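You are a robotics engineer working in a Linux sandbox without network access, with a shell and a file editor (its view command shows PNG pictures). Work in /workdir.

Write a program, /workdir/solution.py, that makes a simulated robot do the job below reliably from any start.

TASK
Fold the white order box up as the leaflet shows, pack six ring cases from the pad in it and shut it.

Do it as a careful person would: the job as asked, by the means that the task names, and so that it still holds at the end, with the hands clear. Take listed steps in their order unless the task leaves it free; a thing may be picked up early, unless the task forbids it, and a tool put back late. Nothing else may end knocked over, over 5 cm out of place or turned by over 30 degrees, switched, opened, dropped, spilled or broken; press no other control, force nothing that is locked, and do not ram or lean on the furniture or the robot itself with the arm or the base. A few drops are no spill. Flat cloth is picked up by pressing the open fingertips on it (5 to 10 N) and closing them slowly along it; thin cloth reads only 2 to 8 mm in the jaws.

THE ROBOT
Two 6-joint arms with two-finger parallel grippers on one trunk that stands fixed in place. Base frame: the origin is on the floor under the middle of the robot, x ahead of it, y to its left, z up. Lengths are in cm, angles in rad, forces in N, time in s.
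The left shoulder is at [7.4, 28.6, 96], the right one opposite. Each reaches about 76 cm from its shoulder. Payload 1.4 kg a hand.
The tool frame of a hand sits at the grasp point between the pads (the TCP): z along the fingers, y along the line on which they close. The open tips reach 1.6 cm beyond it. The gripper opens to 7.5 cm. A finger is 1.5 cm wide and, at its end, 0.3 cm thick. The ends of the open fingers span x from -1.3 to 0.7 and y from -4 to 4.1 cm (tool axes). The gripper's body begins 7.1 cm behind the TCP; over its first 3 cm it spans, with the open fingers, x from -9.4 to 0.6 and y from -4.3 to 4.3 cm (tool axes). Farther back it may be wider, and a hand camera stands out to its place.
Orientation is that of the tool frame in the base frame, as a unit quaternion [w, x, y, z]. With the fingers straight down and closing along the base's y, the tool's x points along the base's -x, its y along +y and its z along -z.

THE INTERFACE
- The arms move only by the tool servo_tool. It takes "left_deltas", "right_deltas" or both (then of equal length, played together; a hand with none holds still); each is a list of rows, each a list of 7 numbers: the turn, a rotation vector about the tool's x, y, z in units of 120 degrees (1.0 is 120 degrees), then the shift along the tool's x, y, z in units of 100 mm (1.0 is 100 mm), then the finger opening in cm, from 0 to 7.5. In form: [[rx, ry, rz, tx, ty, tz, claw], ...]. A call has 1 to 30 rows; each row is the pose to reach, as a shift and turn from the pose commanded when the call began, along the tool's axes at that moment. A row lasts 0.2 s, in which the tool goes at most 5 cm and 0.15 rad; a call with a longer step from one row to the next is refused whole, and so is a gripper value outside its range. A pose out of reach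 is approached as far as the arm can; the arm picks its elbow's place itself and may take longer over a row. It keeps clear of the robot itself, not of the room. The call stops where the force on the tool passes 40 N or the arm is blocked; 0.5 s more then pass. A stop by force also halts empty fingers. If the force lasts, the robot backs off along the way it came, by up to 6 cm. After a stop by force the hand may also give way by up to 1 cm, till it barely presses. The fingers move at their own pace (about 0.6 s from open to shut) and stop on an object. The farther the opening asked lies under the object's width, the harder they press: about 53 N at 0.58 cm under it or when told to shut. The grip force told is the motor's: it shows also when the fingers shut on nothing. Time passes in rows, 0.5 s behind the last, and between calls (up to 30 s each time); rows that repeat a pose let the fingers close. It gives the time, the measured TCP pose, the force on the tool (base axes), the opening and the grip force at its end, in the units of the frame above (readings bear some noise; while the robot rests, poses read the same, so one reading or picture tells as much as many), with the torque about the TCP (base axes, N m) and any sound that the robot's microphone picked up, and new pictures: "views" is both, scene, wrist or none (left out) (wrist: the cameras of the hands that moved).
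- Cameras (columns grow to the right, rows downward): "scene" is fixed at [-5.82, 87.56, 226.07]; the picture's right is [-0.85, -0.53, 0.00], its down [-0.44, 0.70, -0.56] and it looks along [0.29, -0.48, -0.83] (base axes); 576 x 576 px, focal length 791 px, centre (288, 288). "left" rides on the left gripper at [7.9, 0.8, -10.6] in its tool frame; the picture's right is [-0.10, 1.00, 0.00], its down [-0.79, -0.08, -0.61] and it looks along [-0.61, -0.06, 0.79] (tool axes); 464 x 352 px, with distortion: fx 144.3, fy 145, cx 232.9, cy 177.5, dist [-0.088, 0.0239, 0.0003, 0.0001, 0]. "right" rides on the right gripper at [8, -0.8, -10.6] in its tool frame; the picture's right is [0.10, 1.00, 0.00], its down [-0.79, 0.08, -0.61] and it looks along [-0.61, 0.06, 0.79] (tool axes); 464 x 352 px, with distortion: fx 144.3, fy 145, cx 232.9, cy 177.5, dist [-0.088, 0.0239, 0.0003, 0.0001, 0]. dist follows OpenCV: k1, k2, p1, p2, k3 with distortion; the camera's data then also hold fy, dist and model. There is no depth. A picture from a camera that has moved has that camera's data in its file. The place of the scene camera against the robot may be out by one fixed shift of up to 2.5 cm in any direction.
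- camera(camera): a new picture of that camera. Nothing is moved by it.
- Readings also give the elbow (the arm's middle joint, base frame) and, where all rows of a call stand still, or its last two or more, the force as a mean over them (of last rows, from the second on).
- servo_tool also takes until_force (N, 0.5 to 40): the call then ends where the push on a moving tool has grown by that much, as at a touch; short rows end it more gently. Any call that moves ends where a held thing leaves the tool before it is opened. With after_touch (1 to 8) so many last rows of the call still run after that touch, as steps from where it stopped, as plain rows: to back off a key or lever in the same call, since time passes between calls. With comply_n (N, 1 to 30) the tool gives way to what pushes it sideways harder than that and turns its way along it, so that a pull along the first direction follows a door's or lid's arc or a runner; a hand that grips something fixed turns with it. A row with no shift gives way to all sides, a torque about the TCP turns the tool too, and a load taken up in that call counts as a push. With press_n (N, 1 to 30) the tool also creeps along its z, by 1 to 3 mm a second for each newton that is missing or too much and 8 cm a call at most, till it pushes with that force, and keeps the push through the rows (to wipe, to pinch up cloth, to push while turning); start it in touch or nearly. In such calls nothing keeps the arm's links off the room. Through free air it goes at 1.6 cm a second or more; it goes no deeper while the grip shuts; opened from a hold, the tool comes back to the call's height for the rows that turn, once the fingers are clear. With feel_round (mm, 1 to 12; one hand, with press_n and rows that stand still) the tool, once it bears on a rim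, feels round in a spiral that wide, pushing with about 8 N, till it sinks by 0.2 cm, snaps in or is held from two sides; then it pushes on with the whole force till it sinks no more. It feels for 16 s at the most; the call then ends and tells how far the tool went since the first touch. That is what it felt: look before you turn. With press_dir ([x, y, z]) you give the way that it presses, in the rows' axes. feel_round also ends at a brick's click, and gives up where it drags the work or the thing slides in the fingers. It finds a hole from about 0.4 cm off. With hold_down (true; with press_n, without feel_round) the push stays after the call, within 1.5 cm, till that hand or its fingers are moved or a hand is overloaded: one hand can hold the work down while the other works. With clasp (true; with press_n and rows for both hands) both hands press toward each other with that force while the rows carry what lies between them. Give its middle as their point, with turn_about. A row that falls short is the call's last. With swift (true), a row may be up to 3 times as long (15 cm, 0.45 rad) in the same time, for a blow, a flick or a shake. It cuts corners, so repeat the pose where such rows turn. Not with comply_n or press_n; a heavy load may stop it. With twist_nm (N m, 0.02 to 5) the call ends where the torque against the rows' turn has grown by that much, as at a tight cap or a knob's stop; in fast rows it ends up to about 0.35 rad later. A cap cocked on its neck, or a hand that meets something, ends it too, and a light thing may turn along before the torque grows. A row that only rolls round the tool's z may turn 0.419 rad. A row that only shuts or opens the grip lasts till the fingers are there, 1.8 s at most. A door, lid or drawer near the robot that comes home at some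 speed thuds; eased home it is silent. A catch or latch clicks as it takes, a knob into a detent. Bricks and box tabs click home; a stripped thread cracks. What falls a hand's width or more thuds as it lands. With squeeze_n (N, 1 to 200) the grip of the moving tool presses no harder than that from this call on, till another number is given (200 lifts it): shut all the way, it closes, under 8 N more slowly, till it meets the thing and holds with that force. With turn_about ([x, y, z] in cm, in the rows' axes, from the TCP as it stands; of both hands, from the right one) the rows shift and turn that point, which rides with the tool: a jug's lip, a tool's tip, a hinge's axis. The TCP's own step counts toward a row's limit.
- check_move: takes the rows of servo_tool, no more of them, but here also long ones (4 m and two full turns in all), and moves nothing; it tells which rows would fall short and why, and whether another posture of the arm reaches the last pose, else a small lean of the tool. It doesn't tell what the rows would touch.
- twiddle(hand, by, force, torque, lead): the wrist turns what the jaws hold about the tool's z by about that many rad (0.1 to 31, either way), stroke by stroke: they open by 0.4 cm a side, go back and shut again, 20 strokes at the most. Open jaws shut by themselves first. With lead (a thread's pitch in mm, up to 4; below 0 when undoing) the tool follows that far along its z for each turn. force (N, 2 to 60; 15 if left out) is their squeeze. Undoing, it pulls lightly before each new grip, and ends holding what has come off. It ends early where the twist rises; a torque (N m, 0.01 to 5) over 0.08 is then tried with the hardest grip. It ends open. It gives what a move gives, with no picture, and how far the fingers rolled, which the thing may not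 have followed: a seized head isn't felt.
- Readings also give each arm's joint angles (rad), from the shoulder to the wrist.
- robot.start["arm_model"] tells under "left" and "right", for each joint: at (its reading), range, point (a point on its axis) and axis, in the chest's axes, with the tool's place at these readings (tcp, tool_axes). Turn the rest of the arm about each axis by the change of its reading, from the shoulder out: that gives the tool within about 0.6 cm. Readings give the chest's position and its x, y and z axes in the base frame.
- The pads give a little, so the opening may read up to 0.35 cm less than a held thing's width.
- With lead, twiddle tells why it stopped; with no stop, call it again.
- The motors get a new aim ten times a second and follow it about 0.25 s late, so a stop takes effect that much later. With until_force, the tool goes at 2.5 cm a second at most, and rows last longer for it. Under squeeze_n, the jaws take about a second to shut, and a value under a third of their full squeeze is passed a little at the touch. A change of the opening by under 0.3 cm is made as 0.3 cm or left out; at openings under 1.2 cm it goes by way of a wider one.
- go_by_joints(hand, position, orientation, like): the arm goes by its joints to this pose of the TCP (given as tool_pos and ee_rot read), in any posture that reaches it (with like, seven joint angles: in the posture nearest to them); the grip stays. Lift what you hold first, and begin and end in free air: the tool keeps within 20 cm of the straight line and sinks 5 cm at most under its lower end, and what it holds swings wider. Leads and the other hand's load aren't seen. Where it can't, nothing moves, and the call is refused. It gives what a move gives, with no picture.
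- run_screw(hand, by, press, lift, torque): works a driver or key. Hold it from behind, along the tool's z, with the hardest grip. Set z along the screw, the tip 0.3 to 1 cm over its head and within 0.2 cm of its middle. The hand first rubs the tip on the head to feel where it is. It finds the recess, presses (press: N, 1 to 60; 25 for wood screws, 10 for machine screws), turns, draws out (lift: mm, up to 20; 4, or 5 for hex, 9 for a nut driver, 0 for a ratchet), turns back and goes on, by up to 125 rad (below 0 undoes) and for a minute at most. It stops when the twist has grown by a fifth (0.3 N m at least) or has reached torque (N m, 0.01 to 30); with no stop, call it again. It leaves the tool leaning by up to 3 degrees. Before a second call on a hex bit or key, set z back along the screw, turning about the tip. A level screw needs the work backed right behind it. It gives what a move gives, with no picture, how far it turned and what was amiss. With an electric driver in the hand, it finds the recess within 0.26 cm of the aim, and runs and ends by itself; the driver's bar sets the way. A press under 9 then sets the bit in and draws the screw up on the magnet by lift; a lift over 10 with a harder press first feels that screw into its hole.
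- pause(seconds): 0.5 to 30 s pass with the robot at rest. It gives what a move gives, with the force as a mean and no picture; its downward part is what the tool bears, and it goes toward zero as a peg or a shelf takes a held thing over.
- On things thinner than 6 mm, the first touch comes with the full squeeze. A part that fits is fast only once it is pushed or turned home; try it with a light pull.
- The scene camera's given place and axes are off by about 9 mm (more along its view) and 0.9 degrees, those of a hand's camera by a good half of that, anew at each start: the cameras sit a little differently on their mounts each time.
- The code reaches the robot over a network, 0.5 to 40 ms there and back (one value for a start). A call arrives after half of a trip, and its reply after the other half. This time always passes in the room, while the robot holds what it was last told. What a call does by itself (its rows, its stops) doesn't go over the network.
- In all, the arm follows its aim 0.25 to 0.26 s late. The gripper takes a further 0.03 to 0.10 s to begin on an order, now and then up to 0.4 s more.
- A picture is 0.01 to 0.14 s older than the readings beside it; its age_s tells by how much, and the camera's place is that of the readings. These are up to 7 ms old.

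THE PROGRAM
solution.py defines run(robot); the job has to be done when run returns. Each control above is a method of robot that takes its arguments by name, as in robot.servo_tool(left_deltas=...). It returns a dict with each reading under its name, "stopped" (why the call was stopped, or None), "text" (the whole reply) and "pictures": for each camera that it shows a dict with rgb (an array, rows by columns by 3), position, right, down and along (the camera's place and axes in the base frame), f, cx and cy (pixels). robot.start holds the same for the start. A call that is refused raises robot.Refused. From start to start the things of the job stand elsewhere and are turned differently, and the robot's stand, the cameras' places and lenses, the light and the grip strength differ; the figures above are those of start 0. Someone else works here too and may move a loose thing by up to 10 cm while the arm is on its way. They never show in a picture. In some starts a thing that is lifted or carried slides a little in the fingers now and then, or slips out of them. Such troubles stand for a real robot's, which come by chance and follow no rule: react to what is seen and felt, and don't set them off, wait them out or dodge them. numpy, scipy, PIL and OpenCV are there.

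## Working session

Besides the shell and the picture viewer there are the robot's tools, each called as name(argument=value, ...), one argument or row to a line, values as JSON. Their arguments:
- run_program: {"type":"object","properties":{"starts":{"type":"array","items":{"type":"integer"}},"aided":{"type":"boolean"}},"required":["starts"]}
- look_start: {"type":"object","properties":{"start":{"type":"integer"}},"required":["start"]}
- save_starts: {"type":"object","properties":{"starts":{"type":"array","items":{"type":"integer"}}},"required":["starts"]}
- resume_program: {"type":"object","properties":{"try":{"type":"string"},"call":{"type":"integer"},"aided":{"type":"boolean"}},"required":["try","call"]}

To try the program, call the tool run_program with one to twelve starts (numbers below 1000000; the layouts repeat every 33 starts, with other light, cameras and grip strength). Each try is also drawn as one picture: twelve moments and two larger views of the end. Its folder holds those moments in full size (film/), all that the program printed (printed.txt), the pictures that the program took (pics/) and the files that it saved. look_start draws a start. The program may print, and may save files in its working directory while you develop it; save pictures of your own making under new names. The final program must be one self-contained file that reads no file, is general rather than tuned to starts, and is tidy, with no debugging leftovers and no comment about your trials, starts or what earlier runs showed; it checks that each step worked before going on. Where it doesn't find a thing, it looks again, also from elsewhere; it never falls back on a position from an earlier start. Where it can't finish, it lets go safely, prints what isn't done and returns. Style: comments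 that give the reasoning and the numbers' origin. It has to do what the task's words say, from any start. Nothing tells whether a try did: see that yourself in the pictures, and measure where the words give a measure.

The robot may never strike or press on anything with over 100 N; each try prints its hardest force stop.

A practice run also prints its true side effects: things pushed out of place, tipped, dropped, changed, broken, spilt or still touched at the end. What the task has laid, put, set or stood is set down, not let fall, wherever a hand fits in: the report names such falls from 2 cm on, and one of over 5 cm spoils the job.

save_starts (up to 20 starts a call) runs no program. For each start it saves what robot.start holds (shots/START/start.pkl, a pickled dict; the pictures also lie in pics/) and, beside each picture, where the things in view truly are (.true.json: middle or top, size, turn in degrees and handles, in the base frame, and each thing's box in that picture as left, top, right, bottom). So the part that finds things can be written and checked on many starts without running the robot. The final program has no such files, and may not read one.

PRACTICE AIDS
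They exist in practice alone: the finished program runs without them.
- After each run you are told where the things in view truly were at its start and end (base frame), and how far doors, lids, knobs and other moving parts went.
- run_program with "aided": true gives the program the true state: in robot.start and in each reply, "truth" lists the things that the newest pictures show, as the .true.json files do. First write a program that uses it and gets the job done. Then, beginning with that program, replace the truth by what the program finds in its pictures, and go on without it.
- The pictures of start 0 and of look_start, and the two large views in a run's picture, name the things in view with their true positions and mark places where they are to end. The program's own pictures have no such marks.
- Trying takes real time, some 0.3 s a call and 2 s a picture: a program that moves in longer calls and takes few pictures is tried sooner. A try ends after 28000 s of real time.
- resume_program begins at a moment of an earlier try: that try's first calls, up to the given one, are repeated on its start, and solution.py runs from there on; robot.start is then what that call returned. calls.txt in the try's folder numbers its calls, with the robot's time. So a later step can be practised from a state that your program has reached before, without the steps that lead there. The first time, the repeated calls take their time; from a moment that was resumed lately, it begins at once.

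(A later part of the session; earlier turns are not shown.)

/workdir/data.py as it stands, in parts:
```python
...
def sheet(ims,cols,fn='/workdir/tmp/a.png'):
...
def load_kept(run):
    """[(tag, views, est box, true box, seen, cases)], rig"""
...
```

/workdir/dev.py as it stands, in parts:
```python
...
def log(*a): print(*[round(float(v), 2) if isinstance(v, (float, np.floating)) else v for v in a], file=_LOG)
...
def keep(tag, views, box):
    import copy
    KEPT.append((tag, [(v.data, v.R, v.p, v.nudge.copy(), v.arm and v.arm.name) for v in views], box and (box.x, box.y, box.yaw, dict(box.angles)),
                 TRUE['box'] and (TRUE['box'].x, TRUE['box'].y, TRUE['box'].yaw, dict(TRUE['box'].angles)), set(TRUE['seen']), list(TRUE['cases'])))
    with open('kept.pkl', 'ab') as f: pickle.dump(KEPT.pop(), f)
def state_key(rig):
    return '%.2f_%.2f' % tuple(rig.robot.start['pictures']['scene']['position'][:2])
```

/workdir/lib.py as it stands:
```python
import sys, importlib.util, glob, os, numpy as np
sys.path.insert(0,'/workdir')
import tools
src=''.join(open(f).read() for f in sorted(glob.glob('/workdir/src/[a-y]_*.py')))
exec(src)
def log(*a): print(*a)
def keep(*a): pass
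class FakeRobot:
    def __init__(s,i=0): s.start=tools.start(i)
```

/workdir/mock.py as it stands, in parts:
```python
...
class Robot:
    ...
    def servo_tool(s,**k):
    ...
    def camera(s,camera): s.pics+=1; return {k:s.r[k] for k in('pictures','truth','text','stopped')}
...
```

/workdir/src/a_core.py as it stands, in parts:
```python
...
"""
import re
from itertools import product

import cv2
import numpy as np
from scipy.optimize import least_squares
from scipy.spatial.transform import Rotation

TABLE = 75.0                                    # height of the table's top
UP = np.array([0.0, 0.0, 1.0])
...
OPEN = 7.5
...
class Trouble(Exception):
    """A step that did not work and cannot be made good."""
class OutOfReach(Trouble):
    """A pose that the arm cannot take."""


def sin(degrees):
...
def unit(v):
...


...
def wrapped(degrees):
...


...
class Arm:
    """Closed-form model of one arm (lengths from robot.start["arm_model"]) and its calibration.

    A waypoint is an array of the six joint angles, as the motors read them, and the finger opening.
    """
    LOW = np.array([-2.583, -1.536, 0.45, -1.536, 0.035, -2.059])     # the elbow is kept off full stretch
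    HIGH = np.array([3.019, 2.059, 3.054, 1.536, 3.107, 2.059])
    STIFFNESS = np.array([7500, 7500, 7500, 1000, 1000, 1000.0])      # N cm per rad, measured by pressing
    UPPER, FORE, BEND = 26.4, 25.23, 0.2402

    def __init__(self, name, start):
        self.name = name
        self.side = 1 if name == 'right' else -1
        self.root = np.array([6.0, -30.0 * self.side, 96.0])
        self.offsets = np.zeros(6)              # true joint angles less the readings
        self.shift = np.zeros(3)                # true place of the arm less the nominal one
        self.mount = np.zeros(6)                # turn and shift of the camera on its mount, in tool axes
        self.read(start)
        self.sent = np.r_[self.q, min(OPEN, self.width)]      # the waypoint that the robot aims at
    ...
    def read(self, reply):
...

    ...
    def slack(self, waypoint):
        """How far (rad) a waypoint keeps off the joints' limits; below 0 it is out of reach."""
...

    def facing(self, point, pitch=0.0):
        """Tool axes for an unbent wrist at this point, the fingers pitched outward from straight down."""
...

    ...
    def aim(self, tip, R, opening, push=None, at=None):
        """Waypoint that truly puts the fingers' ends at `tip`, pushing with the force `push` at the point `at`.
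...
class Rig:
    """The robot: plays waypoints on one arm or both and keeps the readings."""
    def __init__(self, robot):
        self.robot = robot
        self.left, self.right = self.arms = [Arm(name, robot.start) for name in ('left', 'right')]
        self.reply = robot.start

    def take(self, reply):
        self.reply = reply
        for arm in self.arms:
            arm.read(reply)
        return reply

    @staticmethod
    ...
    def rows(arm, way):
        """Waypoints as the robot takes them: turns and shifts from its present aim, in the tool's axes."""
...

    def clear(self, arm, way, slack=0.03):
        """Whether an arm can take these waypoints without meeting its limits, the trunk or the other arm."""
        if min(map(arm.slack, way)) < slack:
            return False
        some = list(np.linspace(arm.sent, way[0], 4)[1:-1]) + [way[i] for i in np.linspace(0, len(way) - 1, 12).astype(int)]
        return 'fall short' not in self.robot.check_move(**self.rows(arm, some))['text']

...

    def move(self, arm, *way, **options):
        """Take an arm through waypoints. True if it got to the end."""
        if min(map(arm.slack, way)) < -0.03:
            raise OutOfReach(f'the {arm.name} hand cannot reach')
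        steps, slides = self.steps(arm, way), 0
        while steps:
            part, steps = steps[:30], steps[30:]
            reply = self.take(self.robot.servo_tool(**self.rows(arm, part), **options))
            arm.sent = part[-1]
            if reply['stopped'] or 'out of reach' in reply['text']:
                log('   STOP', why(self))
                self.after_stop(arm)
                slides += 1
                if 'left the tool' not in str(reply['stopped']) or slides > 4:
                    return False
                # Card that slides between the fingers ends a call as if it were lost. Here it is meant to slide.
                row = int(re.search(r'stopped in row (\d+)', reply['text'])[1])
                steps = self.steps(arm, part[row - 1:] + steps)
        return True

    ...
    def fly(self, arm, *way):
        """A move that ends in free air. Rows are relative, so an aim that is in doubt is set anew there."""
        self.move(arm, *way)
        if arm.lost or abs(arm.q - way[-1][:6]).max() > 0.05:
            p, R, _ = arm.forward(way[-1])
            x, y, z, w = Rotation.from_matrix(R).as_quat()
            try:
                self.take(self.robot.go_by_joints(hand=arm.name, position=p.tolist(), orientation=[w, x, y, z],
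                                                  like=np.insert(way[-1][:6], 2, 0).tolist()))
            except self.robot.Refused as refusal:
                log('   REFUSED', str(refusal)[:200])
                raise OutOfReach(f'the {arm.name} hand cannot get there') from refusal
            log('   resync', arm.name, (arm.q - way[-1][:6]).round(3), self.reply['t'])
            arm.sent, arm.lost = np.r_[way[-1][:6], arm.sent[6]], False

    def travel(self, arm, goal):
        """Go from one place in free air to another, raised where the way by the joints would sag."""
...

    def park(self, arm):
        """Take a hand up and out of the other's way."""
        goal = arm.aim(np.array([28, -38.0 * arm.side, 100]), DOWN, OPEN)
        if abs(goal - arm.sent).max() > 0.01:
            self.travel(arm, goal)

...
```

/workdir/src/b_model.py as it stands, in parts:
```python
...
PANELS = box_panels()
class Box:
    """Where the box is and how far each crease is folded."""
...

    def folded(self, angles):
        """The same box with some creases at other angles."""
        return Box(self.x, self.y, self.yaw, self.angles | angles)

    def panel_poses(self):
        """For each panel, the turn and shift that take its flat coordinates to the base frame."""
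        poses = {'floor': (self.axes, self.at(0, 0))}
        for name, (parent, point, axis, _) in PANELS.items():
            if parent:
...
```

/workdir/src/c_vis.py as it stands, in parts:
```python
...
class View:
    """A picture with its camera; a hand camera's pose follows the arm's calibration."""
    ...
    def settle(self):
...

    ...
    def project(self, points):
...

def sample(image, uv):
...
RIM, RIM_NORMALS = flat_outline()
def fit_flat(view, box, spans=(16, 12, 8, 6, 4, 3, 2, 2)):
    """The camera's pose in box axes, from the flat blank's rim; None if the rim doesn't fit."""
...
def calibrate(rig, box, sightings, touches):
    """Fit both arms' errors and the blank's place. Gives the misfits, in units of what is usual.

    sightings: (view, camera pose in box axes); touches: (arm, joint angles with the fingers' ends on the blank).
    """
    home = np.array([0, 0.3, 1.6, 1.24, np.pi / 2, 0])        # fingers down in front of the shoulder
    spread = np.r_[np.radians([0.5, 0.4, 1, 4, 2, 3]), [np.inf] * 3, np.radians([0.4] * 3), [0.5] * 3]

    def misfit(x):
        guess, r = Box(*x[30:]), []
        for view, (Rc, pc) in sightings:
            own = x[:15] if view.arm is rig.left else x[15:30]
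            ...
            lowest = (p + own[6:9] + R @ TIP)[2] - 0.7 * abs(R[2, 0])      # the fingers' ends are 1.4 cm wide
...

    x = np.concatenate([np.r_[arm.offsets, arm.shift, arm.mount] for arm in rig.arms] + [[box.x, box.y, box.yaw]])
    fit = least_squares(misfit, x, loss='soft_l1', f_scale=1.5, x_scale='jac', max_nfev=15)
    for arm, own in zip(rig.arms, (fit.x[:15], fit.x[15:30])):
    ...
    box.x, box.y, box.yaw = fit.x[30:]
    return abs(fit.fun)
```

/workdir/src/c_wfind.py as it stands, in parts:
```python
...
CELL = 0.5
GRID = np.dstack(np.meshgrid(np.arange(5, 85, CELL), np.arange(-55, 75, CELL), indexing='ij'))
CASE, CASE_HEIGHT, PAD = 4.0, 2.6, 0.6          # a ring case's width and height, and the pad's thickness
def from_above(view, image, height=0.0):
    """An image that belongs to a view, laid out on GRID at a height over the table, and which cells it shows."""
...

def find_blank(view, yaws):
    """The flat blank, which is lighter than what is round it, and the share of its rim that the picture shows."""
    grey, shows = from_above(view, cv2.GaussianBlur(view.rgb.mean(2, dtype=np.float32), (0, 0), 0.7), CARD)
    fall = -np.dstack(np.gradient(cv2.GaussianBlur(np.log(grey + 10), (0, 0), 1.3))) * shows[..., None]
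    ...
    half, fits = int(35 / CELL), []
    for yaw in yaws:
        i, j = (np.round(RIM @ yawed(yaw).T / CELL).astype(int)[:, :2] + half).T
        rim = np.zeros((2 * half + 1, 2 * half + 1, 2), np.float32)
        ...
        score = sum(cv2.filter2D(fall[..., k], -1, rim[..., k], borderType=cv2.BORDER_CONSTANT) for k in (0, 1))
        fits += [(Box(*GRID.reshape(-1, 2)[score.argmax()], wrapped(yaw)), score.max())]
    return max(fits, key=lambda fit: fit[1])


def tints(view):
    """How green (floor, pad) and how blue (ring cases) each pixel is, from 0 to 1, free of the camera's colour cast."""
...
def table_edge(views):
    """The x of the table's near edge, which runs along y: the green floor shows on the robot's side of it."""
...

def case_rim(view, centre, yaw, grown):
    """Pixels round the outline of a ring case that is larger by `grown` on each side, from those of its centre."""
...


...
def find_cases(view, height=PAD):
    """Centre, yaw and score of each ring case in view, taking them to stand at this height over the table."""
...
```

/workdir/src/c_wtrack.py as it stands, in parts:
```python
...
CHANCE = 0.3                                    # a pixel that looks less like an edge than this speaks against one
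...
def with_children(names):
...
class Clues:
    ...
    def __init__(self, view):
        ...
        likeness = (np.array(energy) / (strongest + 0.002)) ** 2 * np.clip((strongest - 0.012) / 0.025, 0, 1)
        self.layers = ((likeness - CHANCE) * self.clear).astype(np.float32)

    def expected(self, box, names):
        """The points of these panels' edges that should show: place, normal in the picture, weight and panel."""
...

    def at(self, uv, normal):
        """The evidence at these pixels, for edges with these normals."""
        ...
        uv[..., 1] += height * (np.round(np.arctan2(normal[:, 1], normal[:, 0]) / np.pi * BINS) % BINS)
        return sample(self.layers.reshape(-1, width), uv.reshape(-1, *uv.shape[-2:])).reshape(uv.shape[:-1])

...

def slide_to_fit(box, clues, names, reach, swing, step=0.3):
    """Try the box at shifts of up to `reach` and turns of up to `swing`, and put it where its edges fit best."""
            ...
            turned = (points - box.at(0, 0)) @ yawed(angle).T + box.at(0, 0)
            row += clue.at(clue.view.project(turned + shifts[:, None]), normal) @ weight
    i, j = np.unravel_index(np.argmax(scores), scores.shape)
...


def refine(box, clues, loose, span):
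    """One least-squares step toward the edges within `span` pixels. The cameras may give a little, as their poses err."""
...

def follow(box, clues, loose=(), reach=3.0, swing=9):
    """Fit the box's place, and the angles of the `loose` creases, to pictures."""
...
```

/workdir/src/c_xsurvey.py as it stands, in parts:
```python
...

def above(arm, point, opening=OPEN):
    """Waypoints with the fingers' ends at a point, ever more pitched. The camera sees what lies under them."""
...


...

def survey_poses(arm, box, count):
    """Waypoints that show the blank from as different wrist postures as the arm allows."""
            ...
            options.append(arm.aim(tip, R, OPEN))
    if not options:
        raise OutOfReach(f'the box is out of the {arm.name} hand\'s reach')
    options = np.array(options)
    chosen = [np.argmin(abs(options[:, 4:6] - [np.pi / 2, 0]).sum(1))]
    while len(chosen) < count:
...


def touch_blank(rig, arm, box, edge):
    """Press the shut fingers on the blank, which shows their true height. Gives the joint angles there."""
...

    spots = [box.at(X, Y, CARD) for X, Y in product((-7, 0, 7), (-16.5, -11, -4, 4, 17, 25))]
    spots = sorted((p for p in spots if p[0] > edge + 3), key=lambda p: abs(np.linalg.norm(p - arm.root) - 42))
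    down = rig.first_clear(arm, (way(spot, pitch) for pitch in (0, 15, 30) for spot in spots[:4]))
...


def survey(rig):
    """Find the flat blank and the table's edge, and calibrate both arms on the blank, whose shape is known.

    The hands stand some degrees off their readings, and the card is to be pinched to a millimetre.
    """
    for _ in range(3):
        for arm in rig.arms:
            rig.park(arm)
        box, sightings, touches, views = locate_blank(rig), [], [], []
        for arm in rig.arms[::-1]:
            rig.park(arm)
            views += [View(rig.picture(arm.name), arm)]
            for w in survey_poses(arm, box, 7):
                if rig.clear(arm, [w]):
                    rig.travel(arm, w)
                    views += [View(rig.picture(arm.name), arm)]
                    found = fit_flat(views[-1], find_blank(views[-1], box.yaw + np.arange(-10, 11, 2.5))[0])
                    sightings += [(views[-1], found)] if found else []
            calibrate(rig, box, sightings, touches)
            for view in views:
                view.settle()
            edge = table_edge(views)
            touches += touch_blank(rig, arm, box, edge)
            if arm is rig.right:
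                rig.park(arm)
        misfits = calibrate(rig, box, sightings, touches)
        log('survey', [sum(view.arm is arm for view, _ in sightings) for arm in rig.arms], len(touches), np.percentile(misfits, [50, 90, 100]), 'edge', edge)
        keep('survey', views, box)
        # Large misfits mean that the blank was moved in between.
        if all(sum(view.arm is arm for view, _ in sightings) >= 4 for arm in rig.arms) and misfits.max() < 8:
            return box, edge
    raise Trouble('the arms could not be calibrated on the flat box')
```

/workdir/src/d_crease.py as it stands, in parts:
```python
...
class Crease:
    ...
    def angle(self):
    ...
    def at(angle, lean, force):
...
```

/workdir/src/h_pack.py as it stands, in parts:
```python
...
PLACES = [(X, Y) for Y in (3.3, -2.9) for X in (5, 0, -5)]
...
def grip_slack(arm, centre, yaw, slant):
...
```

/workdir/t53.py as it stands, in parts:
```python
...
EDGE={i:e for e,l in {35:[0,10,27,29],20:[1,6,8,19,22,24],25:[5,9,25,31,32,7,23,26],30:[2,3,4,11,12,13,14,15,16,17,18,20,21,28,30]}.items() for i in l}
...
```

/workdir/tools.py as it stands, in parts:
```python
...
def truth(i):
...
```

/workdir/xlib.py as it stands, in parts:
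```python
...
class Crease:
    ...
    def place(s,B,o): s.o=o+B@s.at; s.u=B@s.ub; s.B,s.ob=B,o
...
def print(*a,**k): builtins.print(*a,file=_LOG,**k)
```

```bash
cd /workdir; cat t40.py; ls runs/*/data.pkl | tr '\n' ' '; cat > t54.py <<'EOF'
exec(open('/workdir/data.py').read())
ims=[]
for s in (33,34,39,41,43,47,52,53,57,62):
    try: K,rig=load_kept('085_start%d'%s)
    except Exception as e: continue
    pads=[k for k in K if k[0]=='pad']
    if not pads: continue
    true=np.array([c[0][:2] for k in K for c in k[5]])
    line=''
    for k in pads:
        v=k[1][0]
        for c,yaw,sc in find_cases(v):
            d=np.linalg.norm(true-c[:2],axis=1).min(); line+=' %.2f(%.1f)'%(sc,d)
        line+=' |'
    for k in K:
        if k[0]=='case':
            v=k[1][0]; cs=find_cases(v); c,yaw,sc=min(cs,key=lambda c:np.linalg.norm(v.project(c[0])-[232,190]))
            e=c[:2]-true[np.linalg.norm(true-c[:2],axis=1).argmin()]; line+=' n%d %.2f(%.1f,%.1f)'%(len(cs),sc,*e)
    print(s,line)
    m=[from_above(k[1][0],np.dstack(tints(k[1][0])),PAD) for k in pads]
    g=sum(a*b[...,None] for a,b in m)/np.maximum(1,sum(b for a,b in m))[...,None]
    im=np.dstack([(sum(b for a,b in m)==0)*0.5,g[...,0],g[...,1]]); ims.append(cv2.resize((im[::-1,::-1][:, 90:]*255).astype(np.uint8),None,fx=2,fy=2,interpolation=cv2.INTER_NEAREST))
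sheet(ims,3)
EOF
python3 t54.py
```

```text
exec(open('/workdir/data.py').read())
import time
rng=np.random.default_rng(0)
for run in sys.argv[1:]:
    for i,(tag,v,true,seen) in enumerate(load_run(run)):
        loose=[n for n in PANELS if n in tag and n!='lid']
        b=Box(true.x+rng.uniform(-2,2),true.y+rng.uniform(-2,2),true.yaw+rng.uniform(-5,5),dict(true.angles))
        for n in loose: b.angles[n]=45
        t=time.time(); c=[Clues(v)]; t1=time.time(); q=follow(b,c,loose); t2=time.time()
        print(run,i,tag[:22].ljust(22),'err %5.2f %5.2f %5.1f'%(b.x-true.x,b.y-true.y,b.yaw-true.yaw),'q %.2f %3d'%q,[(round(true.angles[n]),round(b.angles[n])) for n in loose],np.degrees(v.nudge[:3]).round(1),v.nudge[3:].round(2))
runs/040_start0/data.pkl runs/040_start11/data.pkl runs/040_start13/data.pkl runs/040_start23/data.pkl runs/040_start6/data.pkl runs/043_start0/data.pkl runs/043_start23/data.pkl runs/043_start6/data.pkl runs/044_start0/data.pkl runs/045_start0/data.pkl runs/047_start0/data.pkl runs/048_start0/data.pkl runs/049_start0/data.pkl runs/050_start0/data.pkl runs/051_start0/data.pkl runs/052_start11/data.pkl runs/052_start6/data.pkl runs/053_start11/data.pkl runs/054_start11/data.pkl runs/057_start11/data.pkl runs/058_start11/data.pkl runs/059_start11/data.pkl runs/060_start11/data.pkl runs/061_start11/data.pkl runs/062_start11/data.pkl runs/063_start11/data.pkl runs/064_start11/data.pkl runs/064_start6/data.pkl runs/067_start11/data.pkl runs/068_start11/data.pkl runs/071_start11/data.pkl runs/071_start13/data.pkl runs/071_start19/data.pkl runs/072_start11/data.pkl runs/073_start11/data.pkl runs/074_start11/data.pkl runs/075_start11/data.pkl runs/076_start11/data.pkl runs/077_start11/data.pkl runs/078_start11/data.pkl runs/079_start11/data.pkl runs/080_start11/data.pkl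 runs/081_start11/data.pkl runs/082_start11/data.pkl runs/083_start11/data.pkl 33  0.63(0.8) 0.71(0.7) 0.74(0.8) 0.88(0.6) 0.84(0.6) 0.95(0.6) | 0.41(20.6) 0.48(0.6) 0.61(0.7) 0.76(0.7) 0.56(0.6) 0.72(0.7) 0.87(0.7) | n4 0.60(0.1,-0.6) n4 0.66(-0.0,-0.4) n7 0.90(0.1,-0.3) n4 0.93(0.5,0.1)
39  0.88(0.2) 0.73(0.2) 0.85(0.1) 0.89(0.1) 0.94(0.2) 0.90(0.2) | 0.48(37.8) 0.50(29.7) 0.81(0.1) 0.67(0.0) 0.86(0.2) 0.85(0.2) 0.90(0.0) 0.76(0.4) | n6 0.61(0.7,-0.1) n5 0.51(-7.0,-30.2) n6 0.78(0.0,-0.2) n4 0.97(-0.1,-0.2)
41  0.88(0.7) 0.86(0.8) | 0.87(0.5) 0.90(0.6) 0.93(0.5) 0.91(0.4) 0.97(0.5) | n6 0.68(0.2,-0.3) n6 0.62(-0.2,-0.5) n6 0.90(0.2,-0.2)
43  0.40(23.0) 0.88(1.2) 0.91(1.1) 0.91(1.1) 0.95(0.9) 0.95(0.9) 0.98(0.8) | 0.45(22.1) 0.46(30.1) 0.42(23.3) 0.80(0.4) 0.87(0.5) 0.94(0.4) 0.89(0.4) 0.91(0.4) 0.96(0.3) | n7 0.94(0.9,-0.2) n6 0.95(0.6,-0.1) n3 0.49(3.2,-31.9) n6 0.99(0.7,0.0) n4 0.41(8.9,-31.2)
47  0.75(0.5) 0.56(0.6) 0.65(0.6) 0.62(0.6) 0.87(0.6) 0.82(0.6) | 0.52(1.1) 0.65(0.8) 0.75(0.7) 0.51(0.8) 0.52(0.8) 0.68(0.6) | n5 0.45(0.7,-0.6) n6 0.62(0.1,-0.2) n5 0.84(-0.0,-0.2)
52  0.84(0.6) 0.95(0.6) 0.90(0.6) 0.81(0.7) 0.82(0.6) | 0.46(25.4) 0.78(0.5) 0.84(0.4) 0.70(0.5) 0.89(0.4) 0.96(0.4) | n6 0.85(0.4,-0.2) n7 0.94(0.1,-0.3) n6 0.94(0.1,-0.4)
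53  0.62(0.5) 0.78(0.4) 0.68(0.3) 0.84(0.4) 0.72(0.3) 0.93(0.3) | 0.44(30.7) 0.56(0.2) 0.71(0.3) 0.66(0.6) 0.82(0.6) 0.61(0.4) 0.77(0.4) | n4 0.52(-13.8,-28.1) n6 0.57(-1.1,-0.2) n6 0.97(0.5,0.1) n5 0.92(0.4,-0.0)
57  0.71(0.4) 0.74(0.3) 0.87(0.3) 0.77(0.4) 0.87(0.3) 0.95(0.3) | 0.47(20.5) 0.50(0.2) 0.71(0.4) 0.65(0.3) 0.67(0.4) 0.80(0.2) 0.90(0.3) | n6 0.61(0.4,0.3) n6 0.43(0.2,-0.4) n5 0.81(0.3,0.1) n6 0.78(0.4,0.1)
62  0.58(0.4) 0.68(0.4) 0.64(0.4) 0.77(0.4) 0.74(0.3) 0.89(0.4) | 0.42(34.4) 0.73(0.1) 0.73(0.3) 0.62(0.2) 0.82(0.1) 0.49(0.3) | n5 0.50(0.3,-0.3) n3 0.49(-8.6,-34.5) n6 0.69(0.4,-0.3)
```

View /workdir/tmp/a.png

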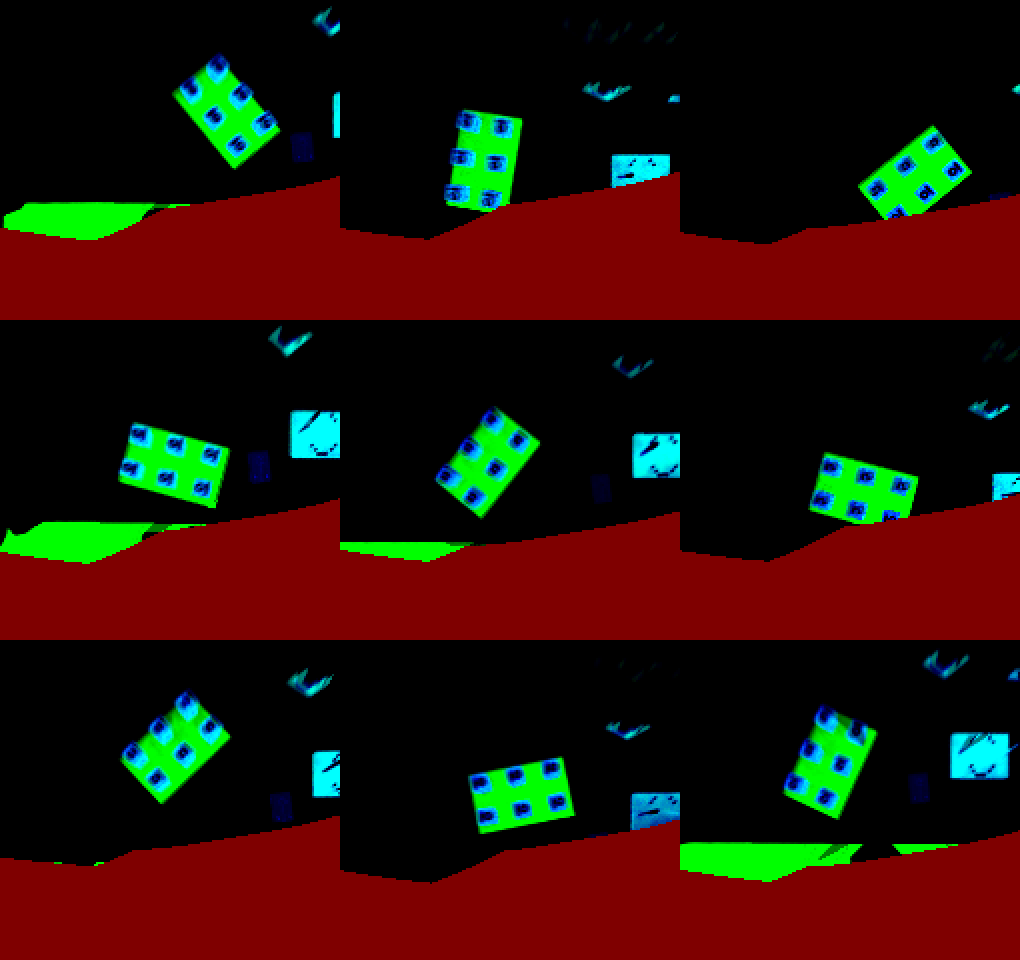

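```bash
cd /workdir; cat > t55.py <<'EOF'
exec(open('/workdir/data.py').read())
rig=Rig(FakeRobot(0)); arm=rig.right
for i in range(33):
    out=[]
    for t in tools.truth(i):
        if t['name']!='ring case': continue
        c=np.array(t['centre']); y0=(t['yaw']+45)%90-45
        opts=[(sl+abs(tw),sl,tw,y) for sl in range(20,55,5) for tw in (0,-12,12,-22,22) for y in (y0-90,y0,y0+90) if abs(y)<100 and grip_slack(arm,c,y+tw,sl)>0.08]
        o=min(opts) if opts else None
        if not o or o[0]>25: out.append('(%.0f,%.0f)%s'%(c[0],c[1],o and '%d/%d/%d'%o[1:]))
    if out: print(i,' '.join(out))
for x in (41,44):
  for y in (0,5,10,15,20):
    print(x,y,[next((sl for sl in range(20,55,5) if min(grip_slack(arm,Box(x,y,yaw).at(X,Y,1.6),yaw,sl) for X,Y in PLACES)>0.05),None) for yaw in (-8,0,8,16,24)])
EOF
python3 t55.py
```

```text
0 (66,-24)35/0/42
12 (63,-24)30/0/-31
15 (60,-6)30/0/54
20 (66,-17)40/0/39 (61,-11)30/0/44
27 (63,-19)30/0/43
29 (64,-8)45/0/61
41 0 [20, 20, 20, 20, 20]
41 5 [25, 25, 25, 25, 20]
41 10 [40, 35, 35, 30, 30]
41 15 [None, None, 50, 45, 40]
41 20 [None, None, None, None, None]
44 0 [20, 20, 20, 20, 20]
44 5 [35, 30, 30, 30, 25]
44 10 [50, 45, 40, 35, 35]
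44 15 [None, None, 50, 50, 45]
44 20 [None, None, None, None, None]
```

```bash
cd /workdir; cat > t56.py <<'EOF'
exec(open('/workdir/data.py').read())
rig=Rig(FakeRobot(0)); arm=rig.right
P=[(X,Y) for Y in (3.3,-2.9) for X in (6,0,-6)]
for x in (37,41,44):
  for y in (5,10,14,18,22):
    print(x,y,[next((sl for sl in range(20,55,5) if min(grip_slack(arm,Box(x,y,yaw).at(X,Y,1.6),yaw+90,sl) for X,Y in P)>0.05),None) for yaw in (-32,-24,-16,-8,0,8)],
      [next((sl for sl in range(20,55,5) if min(grip_slack(arm,Box(x,y,yaw).at(X,Y,1.6),yaw,sl) for X,Y in P)>0.05),None) for yaw in (0,8,16,24,32)])
EOF
python3 t56.py; python3 - <<'EOF'
exec(open('/workdir/data.py').read())
for i in (6,14,15,29,32,20,5,10):
    print(i,[t for t in [(t['centre'],t['yaw']) for t in tools.truth(i) if t['name']=='pad']], sorted([tuple(t['centre'][:2]) for t in tools.truth(i) if t['name']=='ring case'],key=lambda c:-c[1])[:3])
EOF
```

```text
37 5 [20, 20, 20, 20, 20, 20] [20, 20, 20, 20, 20]
37 10 [20, 20, 25, 25, 30, 30] [30, 30, 30, 25, 25]
37 14 [25, 30, 30, 35, 35, 40] [45, 40, 40, 35, 35]
37 18 [35, 35, 40, 40, 45, 50] [None, None, 50, 45, 45]
37 22 [40, 40, 45, 50, None, None] [None, None, None, None, None]
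41 5 [20, 20, 25, 25, 30, 30] [25, 25, 25, 25, 25]
41 10 [25, 30, 30, 35, 40, 45] [40, 35, 35, 35, 30]
41 14 [30, 35, 35, 40, 45, 50] [50, 45, 45, 40, 40]
41 18 [40, 40, 45, 50, None, None] [None, None, None, 50, 50]
41 22 [45, 50, 50, None, None, None] [None, None, None, None, None]
44 5 [25, 25, 30, 30, 35, 40] [35, 30, 30, 30, 25]
44 10 [30, 35, 35, 40, 45, 50] [45, 40, 40, 35, 35]
44 14 [35, 40, 45, 45, None, None] [None, 50, 50, 45, 45]
44 18 [45, 45, 50, None, None, None] [None, None, None, None, 50]
44 22 [50, None, None, None, None, None] [None, None, None, None, None]
6 [] [(36.6, -0.9), (45.0, -2.3), (53.3, -3.7)]
14 [] [(45.5, 2.0), (52.1, -3.3), (40.4, -4.2)]
15 [] [(53.5, -0.4), (59.7, -5.5), (48.1, -7.0)]
29 [] [(48.1, -0.5), (55.8, -4.1), (63.5, -7.6)]
32 [([40.5, -6.5, 75.3], 112.0)] [(46.8, 0.5), (39.0, -2.8), (31.1, -6.0)]
20 [] [(54.9, -4.8), (49.1, -10.2), (60.7, -11.0)]
5 [([50.7, -14.0, 75.3], 46.0)] [(47.4, -5.2), (41.9, -10.9), (53.5, -11.2)]
10 [] [(46.3, -4.7), (54.1, -6.8), (44.1, -12.9)]
```

```bash
cd /workdir; cp -r src src_085; python3 - <<'EOF'
import re
s=open('src/a_core.py').read()
s=s.replace('''import re
from itertools import product
''','''import copy
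import re
from functools import partial
from itertools import product
''')
s=s.replace('''from scipy.optimize import least_squares
''','''from scipy.ndimage import maximum_filter1d
from scipy.optimize import least_squares
''')
s=s.replace('''    """A pose that the arm cannot take."""

''','''    """A step that the arms cannot do where the box is."""


def need(found, what):
    """Passes on what was found; where there is nothing, `what` is out of reach."""
    if not found:
        raise OutOfReach(f'{what} is out of reach')
    return found

''')
s=s.replace('''    UPPER, FORE, BEND = 26.4, 25.23, 0.2402
''','''    UPPER, FORE, BEND = 26.4, 25.23, 0.2402
    PARK = np.array([-0.3, 0.05, 1.7, 1.3, np.pi / 2, -0.3, OPEN])    # high up, and out of the other arm's way
''')
s=s.replace('''        self.reply = robot.start

    def take(self, reply):
        self.reply = reply
''','''        self.reply = robot.start
        self.clicks = 0                         # how many the microphone has heard
        self.edge = None                        # x of the table's near edge

    def take(self, reply):
        self.reply = reply
        self.clicks += 'click' in reply['text']
''')
s=s.replace('''    def move(self, arm, *way, **options):
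        """Take an arm through waypoints. True if it got to the end."""
        if min(map(arm.slack, way)) < -0.03:
            raise OutOfReach(f'the {arm.name} hand cannot reach')
''','''    def move(self, arm, *way):
        """Take an arm through waypoints. True if it got to the end."""
        need(min(map(arm.slack, way)) > -0.03, f'a pose of the {arm.name} hand')
''').replace("self.robot.servo_tool(**self.rows(arm, part), **options)","self.robot.servo_tool(**self.rows(arm, part))")
s=s.replace("raise OutOfReach(f'the {arm.name} hand cannot get there') from refusal","raise OutOfReach(f'a pose of the {arm.name} hand is out of reach') from refusal")
a=s.index('    def park(self, arm):')
s=s[:a]+'''    def rise(self, arm):
        """Go straight up, to above the raised lid if the arm can."""
        tip, R = arm.tip(arm.sent)
        way = [arm.aim(tip + z * UP, R, arm.sent[6]) for z in np.arange(3, TABLE + 25 - tip[2], 3)]
        way = list(takewhile(lambda w: arm.slack(w) > 0, way))
        if way:
            self.move(arm, *way)

    def park(self, *arms):
        for arm in arms:
            if abs(arm.PARK - arm.sent).max() > 0.01:
                self.rise(arm)
                self.travel(arm, arm.PARK)

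    def first_clear(self, arm, ways):
        """The first of some lists of waypoints that the arm can take, or None."""
        return next((way for way in ways if self.clear(arm, way)), None)

    def view(self, arm=None):
        """A new picture from an arm's camera, or else from the scene camera."""
        name = arm.name if arm else 'scene'
        return View(self.robot.camera(camera=name)['pictures'][name], arm)


class Rehearsal(Rig):
    """Stands in for the rig, so that a step's own checks tell whether it could be done. Nothing moves.

    The margin, 0 to 1, narrows the joints' ranges and the table, for a place that the box will only get near.
    """

    def __init__(self, rig, margin):
        self.rig, self.edge = rig, rig.edge + margin
        self.left, self.right = self.arms = [copy.copy(arm) for arm in rig.arms]
        for arm in self.arms:
            arm.LOW, arm.HIGH = Arm.LOW + 0.04 * margin, Arm.HIGH - 0.04 * margin

    def clear(self, arm, way):
        return min(map(arm.slack, way)) > 0.02 and self.rig.clear(getattr(self.rig, arm.name), way)

    def move(self, arm, *way):
        arm.sent, arm.q, arm.width = way[-1], way[-1][:6], way[-1][6]
        return True

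    fly = travel = move
'''
s=s.replace("from itertools import product\n","from itertools import product, takewhile\n")
s=s.replace('''    def clear(self, arm, way, slack=0.03):''','''    def clear(self, arm, way):''').replace("if min(map(arm.slack, way)) < slack:","if min(map(arm.slack, way)) < 0.02:")
open('src/a_core.py','w').write(s)

s=open('src/b_model.py').read()
s=s.replace('''    def folded(self, angles):
        """The same box with some creases at other angles."""
        return Box(self.x, self.y, self.yaw, self.angles | angles)
''','''    def folded(self, angles):
        """The same box with some creases at other angles."""
        return Box(self.x, self.y, self.yaw, self.angles | angles)

    def moved(self, x, y, yaw):
        """The same box in another place."""
        return Box(x, y, yaw, self.angles)
''')
open('src/b_model.py','w').write(s)

s=open('src/c_vis.py').read()
s=s.replace('''    """Fit both arms' errors and the blank's place. Gives the misfits, in units of what is usual.

''','''    """Fit both arms' errors and the blank's place. Gives each sighting's misfit and the worst other one, where 1 is usual.

''')
s=s.replace("max_nfev=15","max_nfev=40").replace("    return abs(fit.fun)\n","    misfits = abs(fit.fun)\n    return misfits[:6 * len(sightings)].reshape(-1, 6).max(1), misfits[6 * len(sightings):].max()\n")
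open('src/c_vis.py','w').write(s)

s=open('src/c_wfind.py').read()
s=s.replace('''def find_blank(view, yaws):
    """The flat blank, which is lighter than what is round it, and the share of its rim that the picture shows."""
''','''def find_blank(view, near=None):
    """The flat blank, which is lighter than what is round it, and the share of its rim that the picture shows."""
''').replace('''    for yaw in yaws:
        i, j = (np.round(RIM''','''    for yaw in near.yaw + np.arange(-10, 11, 2.5) if near else np.arange(-90, 270, 2.5):
        i, j = (np.round(RIM''').replace('''        fits += [(Box(*GRID.reshape(-1, 2)[score.argmax()], wrapped(yaw)), score.max())]
''','''        if near:
            score[np.linalg.norm(GRID - [near.x, near.y], axis=2) > 9] = 0
        fits += [(Box(*GRID.reshape(-1, 2)[score.argmax()], yaw), score.max())]
''')
s=s.replace('''def case_rim(view''','''def find_pad(views, edge):
    """The outline of the pad, which is the largest green patch on the table; None if there is none."""
    maps = [from_above(view, green * (1 - blue), PAD) for view in views for green, blue in [tints(view)]]
    green = sum(green * shows for green, shows in maps) / np.maximum(1, sum(shows for _, shows in maps))
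    green = cv2.morphologyEx(((green > 0.5) & (GRID[..., 0] > edge + 3)).astype(np.uint8), cv2.MORPH_OPEN, np.ones((2, 2)))
    _, labels = cv2.connectedComponents(cv2.dilate(green, np.ones((5, 5))))
    sizes = np.bincount(labels[green > 0], minlength=1)
    if sizes.max() * CELL ** 2 > 80:
        return cv2.boxPoints(cv2.minAreaRect(GRID[(labels == sizes.argmax()) & (green > 0)].astype(np.float32)))


def case_rim(view''')
open('src/c_wfind.py','w').write(s)

s=open('src/c_wtrack.py').read()
s=s.replace('''        self.layers = ((likeness - CHANCE) * self.clear).astype(np.float32)
''','''        self.layers = ((likeness - CHANCE) * self.clear).astype(np.float32)
        self.widened = np.array([cv2.blur(cv2.dilate(layer, np.ones((5, 5))), (3, 3)) for layer in self.layers])
''')
s=s.replace('''    def at(self, uv, normal):''','''    def at(self, uv, normal, rough=False):''').replace('''        return sample(self.layers.reshape(-1, width), uv''','''        layers = self.widened if rough else self.layers
        return sample(layers.reshape(-1, width), uv''')
s=s.replace('''def slide_to_fit(box, clues, names, reach, swing, step=0.3):''','''def slide_to_fit(box, clues, names, reach, swing, step):''')
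s=s.replace("row += clue.at(clue.view.project(turned + shifts[:, None]), normal) @ weight","row += clue.at(clue.view.project(turned + shifts[:, None]), normal, step > 0.5) @ weight")
a=s.index('def follow(')
s=s[:a]+'''def fold_to_fit(box, clues, name, loose):
    """The score and the box for the best angles of one crease and of the loose creases beyond it."""
    beyond = [n for n in with_children([name])[1:] if n in loose]
    own = [n for n in with_children([name]) if n not in with_children(beyond)]
    angles = np.arange((box.angles[name] + 1) % 3 - 1, 130, 3)
    scores = np.array([sum(clue.score(box.folded({name: angle}), own) for clue in clues) for angle in angles])
    scores -= 0.02 * abs(angles - box.angles[name])           # what doesn't show stays as it was thought to be
    peaks = np.flatnonzero(scores == maximum_filter1d(scores, 5))
    fits = []
    for i in peaks[np.argsort(-scores[peaks])][:3 if beyond else 1]:
        total, guess = scores[i], box.folded({name: angles[i]})
        for child in beyond:
            score, guess = fold_to_fit(guess, clues, child, loose)
            total += score
        fits += [(total, guess)]
    return max(fits, key=lambda fit: fit[0])


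def follow(box, clues, loose, reach, swing):
    """The box as pictures show it: near where it was, with the `loose` creases at any angle."""
    box = box.folded({})
    slide_to_fit(box, clues, PANELS, reach, swing, 0.7)
    slide_to_fit(box, clues, [name for name in PANELS if name not in with_children(loose)], 1.2, 3, 0.3)
    for name in loose:
        if not any(name in with_children([other])[1:] for other in loose):
            box = fold_to_fit(box, clues, name, loose)[1]
    for span in (3, 3, 2.5, 2, 2):
        refine(box, clues, loose, span)
    return box
'''
open('src/c_wtrack.py','w').write(s)

s=open('src/c_xsurvey.py').read()
a=s.index('def above('); b=s.index('def survey_poses')
s=s[:a]+'''def overview(rig, arm, point, opening=OPEN):
    """A view from over a point, or from as near to it as the arm gets. The camera sees what is under the fingers."""
    back = unit((arm.tip(arm.PARK)[0] - point) * [1, 1, 0])
    options = sorted(product(range(0, 30, 4), range(0, 50, 10)), key=lambda option: 3 * option[0] + option[1])
    ways = ([arm.aim(point + pull * back, arm.facing(point + pull * back, pitch), opening)] for pull, pitch in options)
    rig.travel(arm, *need(rig.first_clear(arm, ways), 'a place to look from'))
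    return rig.view(arm)


def locate_blank(rig):
    """The blank's rough place: from the scene camera, or else from a hand's camera at several places."""
    def views():
        yield rig.view()
        for arm in rig.arms:
            yield from (overview(rig, arm, np.array([40, y * arm.side, TABLE + 19])) for y in (-35, -15, 5))
            rig.park(arm)

    for view in views():
        box, share = find_blank(view)
        if share > (0.7 if view.arm else 0.6):
            return box
    raise Trouble('the flat box is not to be seen')


'''+s[b:]
s=s.replace('''    if not options:
        raise OutOfReach(f'the box is out of the {arm.name} hand\\'s reach')
    options = np.array(options)
''','''    options = np.array(need(options, 'the flat box'))
''')
s=s.replace("def touch_blank(rig, arm, box, edge):","def touch_blank(rig, arm, box):").replace("p[0] > edge + 3","p[0] > rig.edge + 4")
a=s.index('def survey(rig)')
s=s[:a]+'''def survey(rig):
    """Find the flat blank and the table's edge, and calibrate both arms on the blank, whose shape is known.

    The hands stand some degrees off their readings, and the card is to be pinched to a millimetre.
    """
    for _ in range(3):
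        rig.park(*rig.arms)
        box, sightings, touches, views = locate_blank(rig), [], [], []
        for arm in rig.arms:
            rig.park(*rig.arms)
            views += [rig.view(arm)]
            for w in survey_poses(arm, box, 8):
                if rig.clear(arm, [w]):
                    rig.travel(arm, w)
                    views += [rig.view(arm)]
            for _ in range(2):                  # pictures that show little of the blank fit once the arm is known
                for view in views:
                    if view not in dict(sightings):
                        found = fit_flat(view, find_blank(view, box)[0]) or fit_flat(view, box)
                        sightings += [(view, found)] if found else []
                misfits, _ = calibrate(rig, box, sightings, touches)
                sightings = [sighting for sighting, misfit in zip(sightings, misfits) if misfit < 8]
                for view in views:
                    view.settle()
            rig.edge = table_edge(views)
            touches += touch_blank(rig, arm, box)
        misfits, strain = calibrate(rig, box, sightings, touches)
        counts = [sum(view.arm is arm for view, _ in sightings) for arm in rig.arms]
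        log('survey', counts, len(touches), misfits.round(), strain, 'edge', rig.edge)
        keep('survey', views, box)
        # Pictures that don't agree, or errors larger than arms have, mean that the blank was moved in between.
        if min(counts) >= 5 and strain < 4.5:
            return box
    raise Trouble('the arms could not be calibrated on the flat box')
'''
open('src/c_xsurvey.py','w').write(s)
EOF
grep -n "def table_edge" -A9 src/c_wfind.py; cat > t57.py <<'EOF'
exec(open('/workdir/data.py').read())
from t53 import EDGE
for s in (33,34,39,41,43,46,47,50,52,53,57,62):
    K,rig=load_kept('085_start%d'%s)
    views=[k for k in K if k[0]=='survey'][-1][1]
    print(s,EDGE[s%33],[float(table_edge([v])) for v in views], table_edge(views))
EOF
python3 t57.py
```

```text
45:def table_edge(views):
46-    """The x of the table's near edge, which runs along y: the green floor shows on the robot's side of it."""
47-    maps = [from_above(view, tints(view)[0]) for view in views]
48-    count = np.sum([shows for _, shows in maps], (0, 2))
49-    green = np.sum([green * shows for green, shows in maps], (0, 2)) / np.maximum(count, 1)
50-    xs = GRID[:, 0, 0]
51-    steps = (green[:-2] - green[2:]) * (count[:-2] > 100) * (xs[:-2] < 40)
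52-    return xs[steps.argmax() + 1] if steps.max() > 0.1 else xs[np.argmax(count > 100)]
53-
54-
33 35 [32.0, 34.0, 33.5, 33.5, 33.0, 33.0, 33.5, 32.5, 32.5, 33.0, 33.5, 30.0, 32.0, 34.0, 32.5, 32.5] 32.5
34 20 [18.5, 17.5, 19.0, 19.0, 19.0, 18.5, 36.0, 22.5, 18.0, 18.5, 19.0, 19.0, 18.5, 18.5, 19.0, 18.5] 18.5
39 20 [18.0, 17.0, 18.5, 18.5, 18.5, 18.5, 36.5, 25.5, 18.5, 18.5, 18.5, 18.0, 26.5, 20.5, 18.5, 18.5] 18.5
41 20 [18.5, 18.0, 19.0, 18.5, 18.5, 18.5, 22.0, 18.5, 18.0, 18.0, 19.0, 18.5, 18.5, 18.5, 21.0, 18.5] 18.5
43 35 [33.0, 33.5, 33.5, 33.5, 32.0, 31.5, 33.5, 33.0, 32.5, 33.0, 18.0, 25.5, 32.5, 33.5, 33.0, 33.0] 33.0
46 30 [28.0, 29.5, 29.5, 29.5, 29.0, 29.0, 33.5, 28.5, 28.0, 28.0, 29.0, 28.0, 29.0, 29.0, 30.5, 28.0] 29.0
47 30 [27.0, 29.0, 28.5, 28.5, 28.5, 27.5, 34.0, 28.0, 28.0, 28.5, 23.5, 29.0, 28.5, 28.0, 28.0, 28.5] 28.5
50 30 [27.0, 29.0, 29.0, 28.5, 28.5, 28.0, 28.5, 28.0, 28.0, 28.5, 28.5, 30.0, 27.5, 31.0, 29.0, 28.0] 28.5
52 20 [18.0, 18.5, 5.0, 18.5, 18.5, 18.5, 22.5, 18.5, 19.0, 18.5, 18.0, 18.5, 18.5, 20.0, 18.5, 18.5] 18.5
53 30 [27.5, 29.0, 28.5, 28.5, 27.5, 28.5, 29.0, 27.5, 28.0, 28.0, 28.5, 28.5, 28.0, 28.5, 28.0, 28.0] 28.0
57 20 [18.0, 19.0, 18.5, 19.0, 18.5, 18.5, 19.5, 18.0, 18.5, 18.5, 15.0, 18.0, 18.5, 15.5, 15.0, 5.0] 18.5
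62 35 [32.5, 34.0, 33.5, 33.5, 32.5, 33.0, 33.5, 32.0, 33.0, 33.5, 34.0, 33.5, 33.5, 32.5, 33.5, 33.5] 32.5
```

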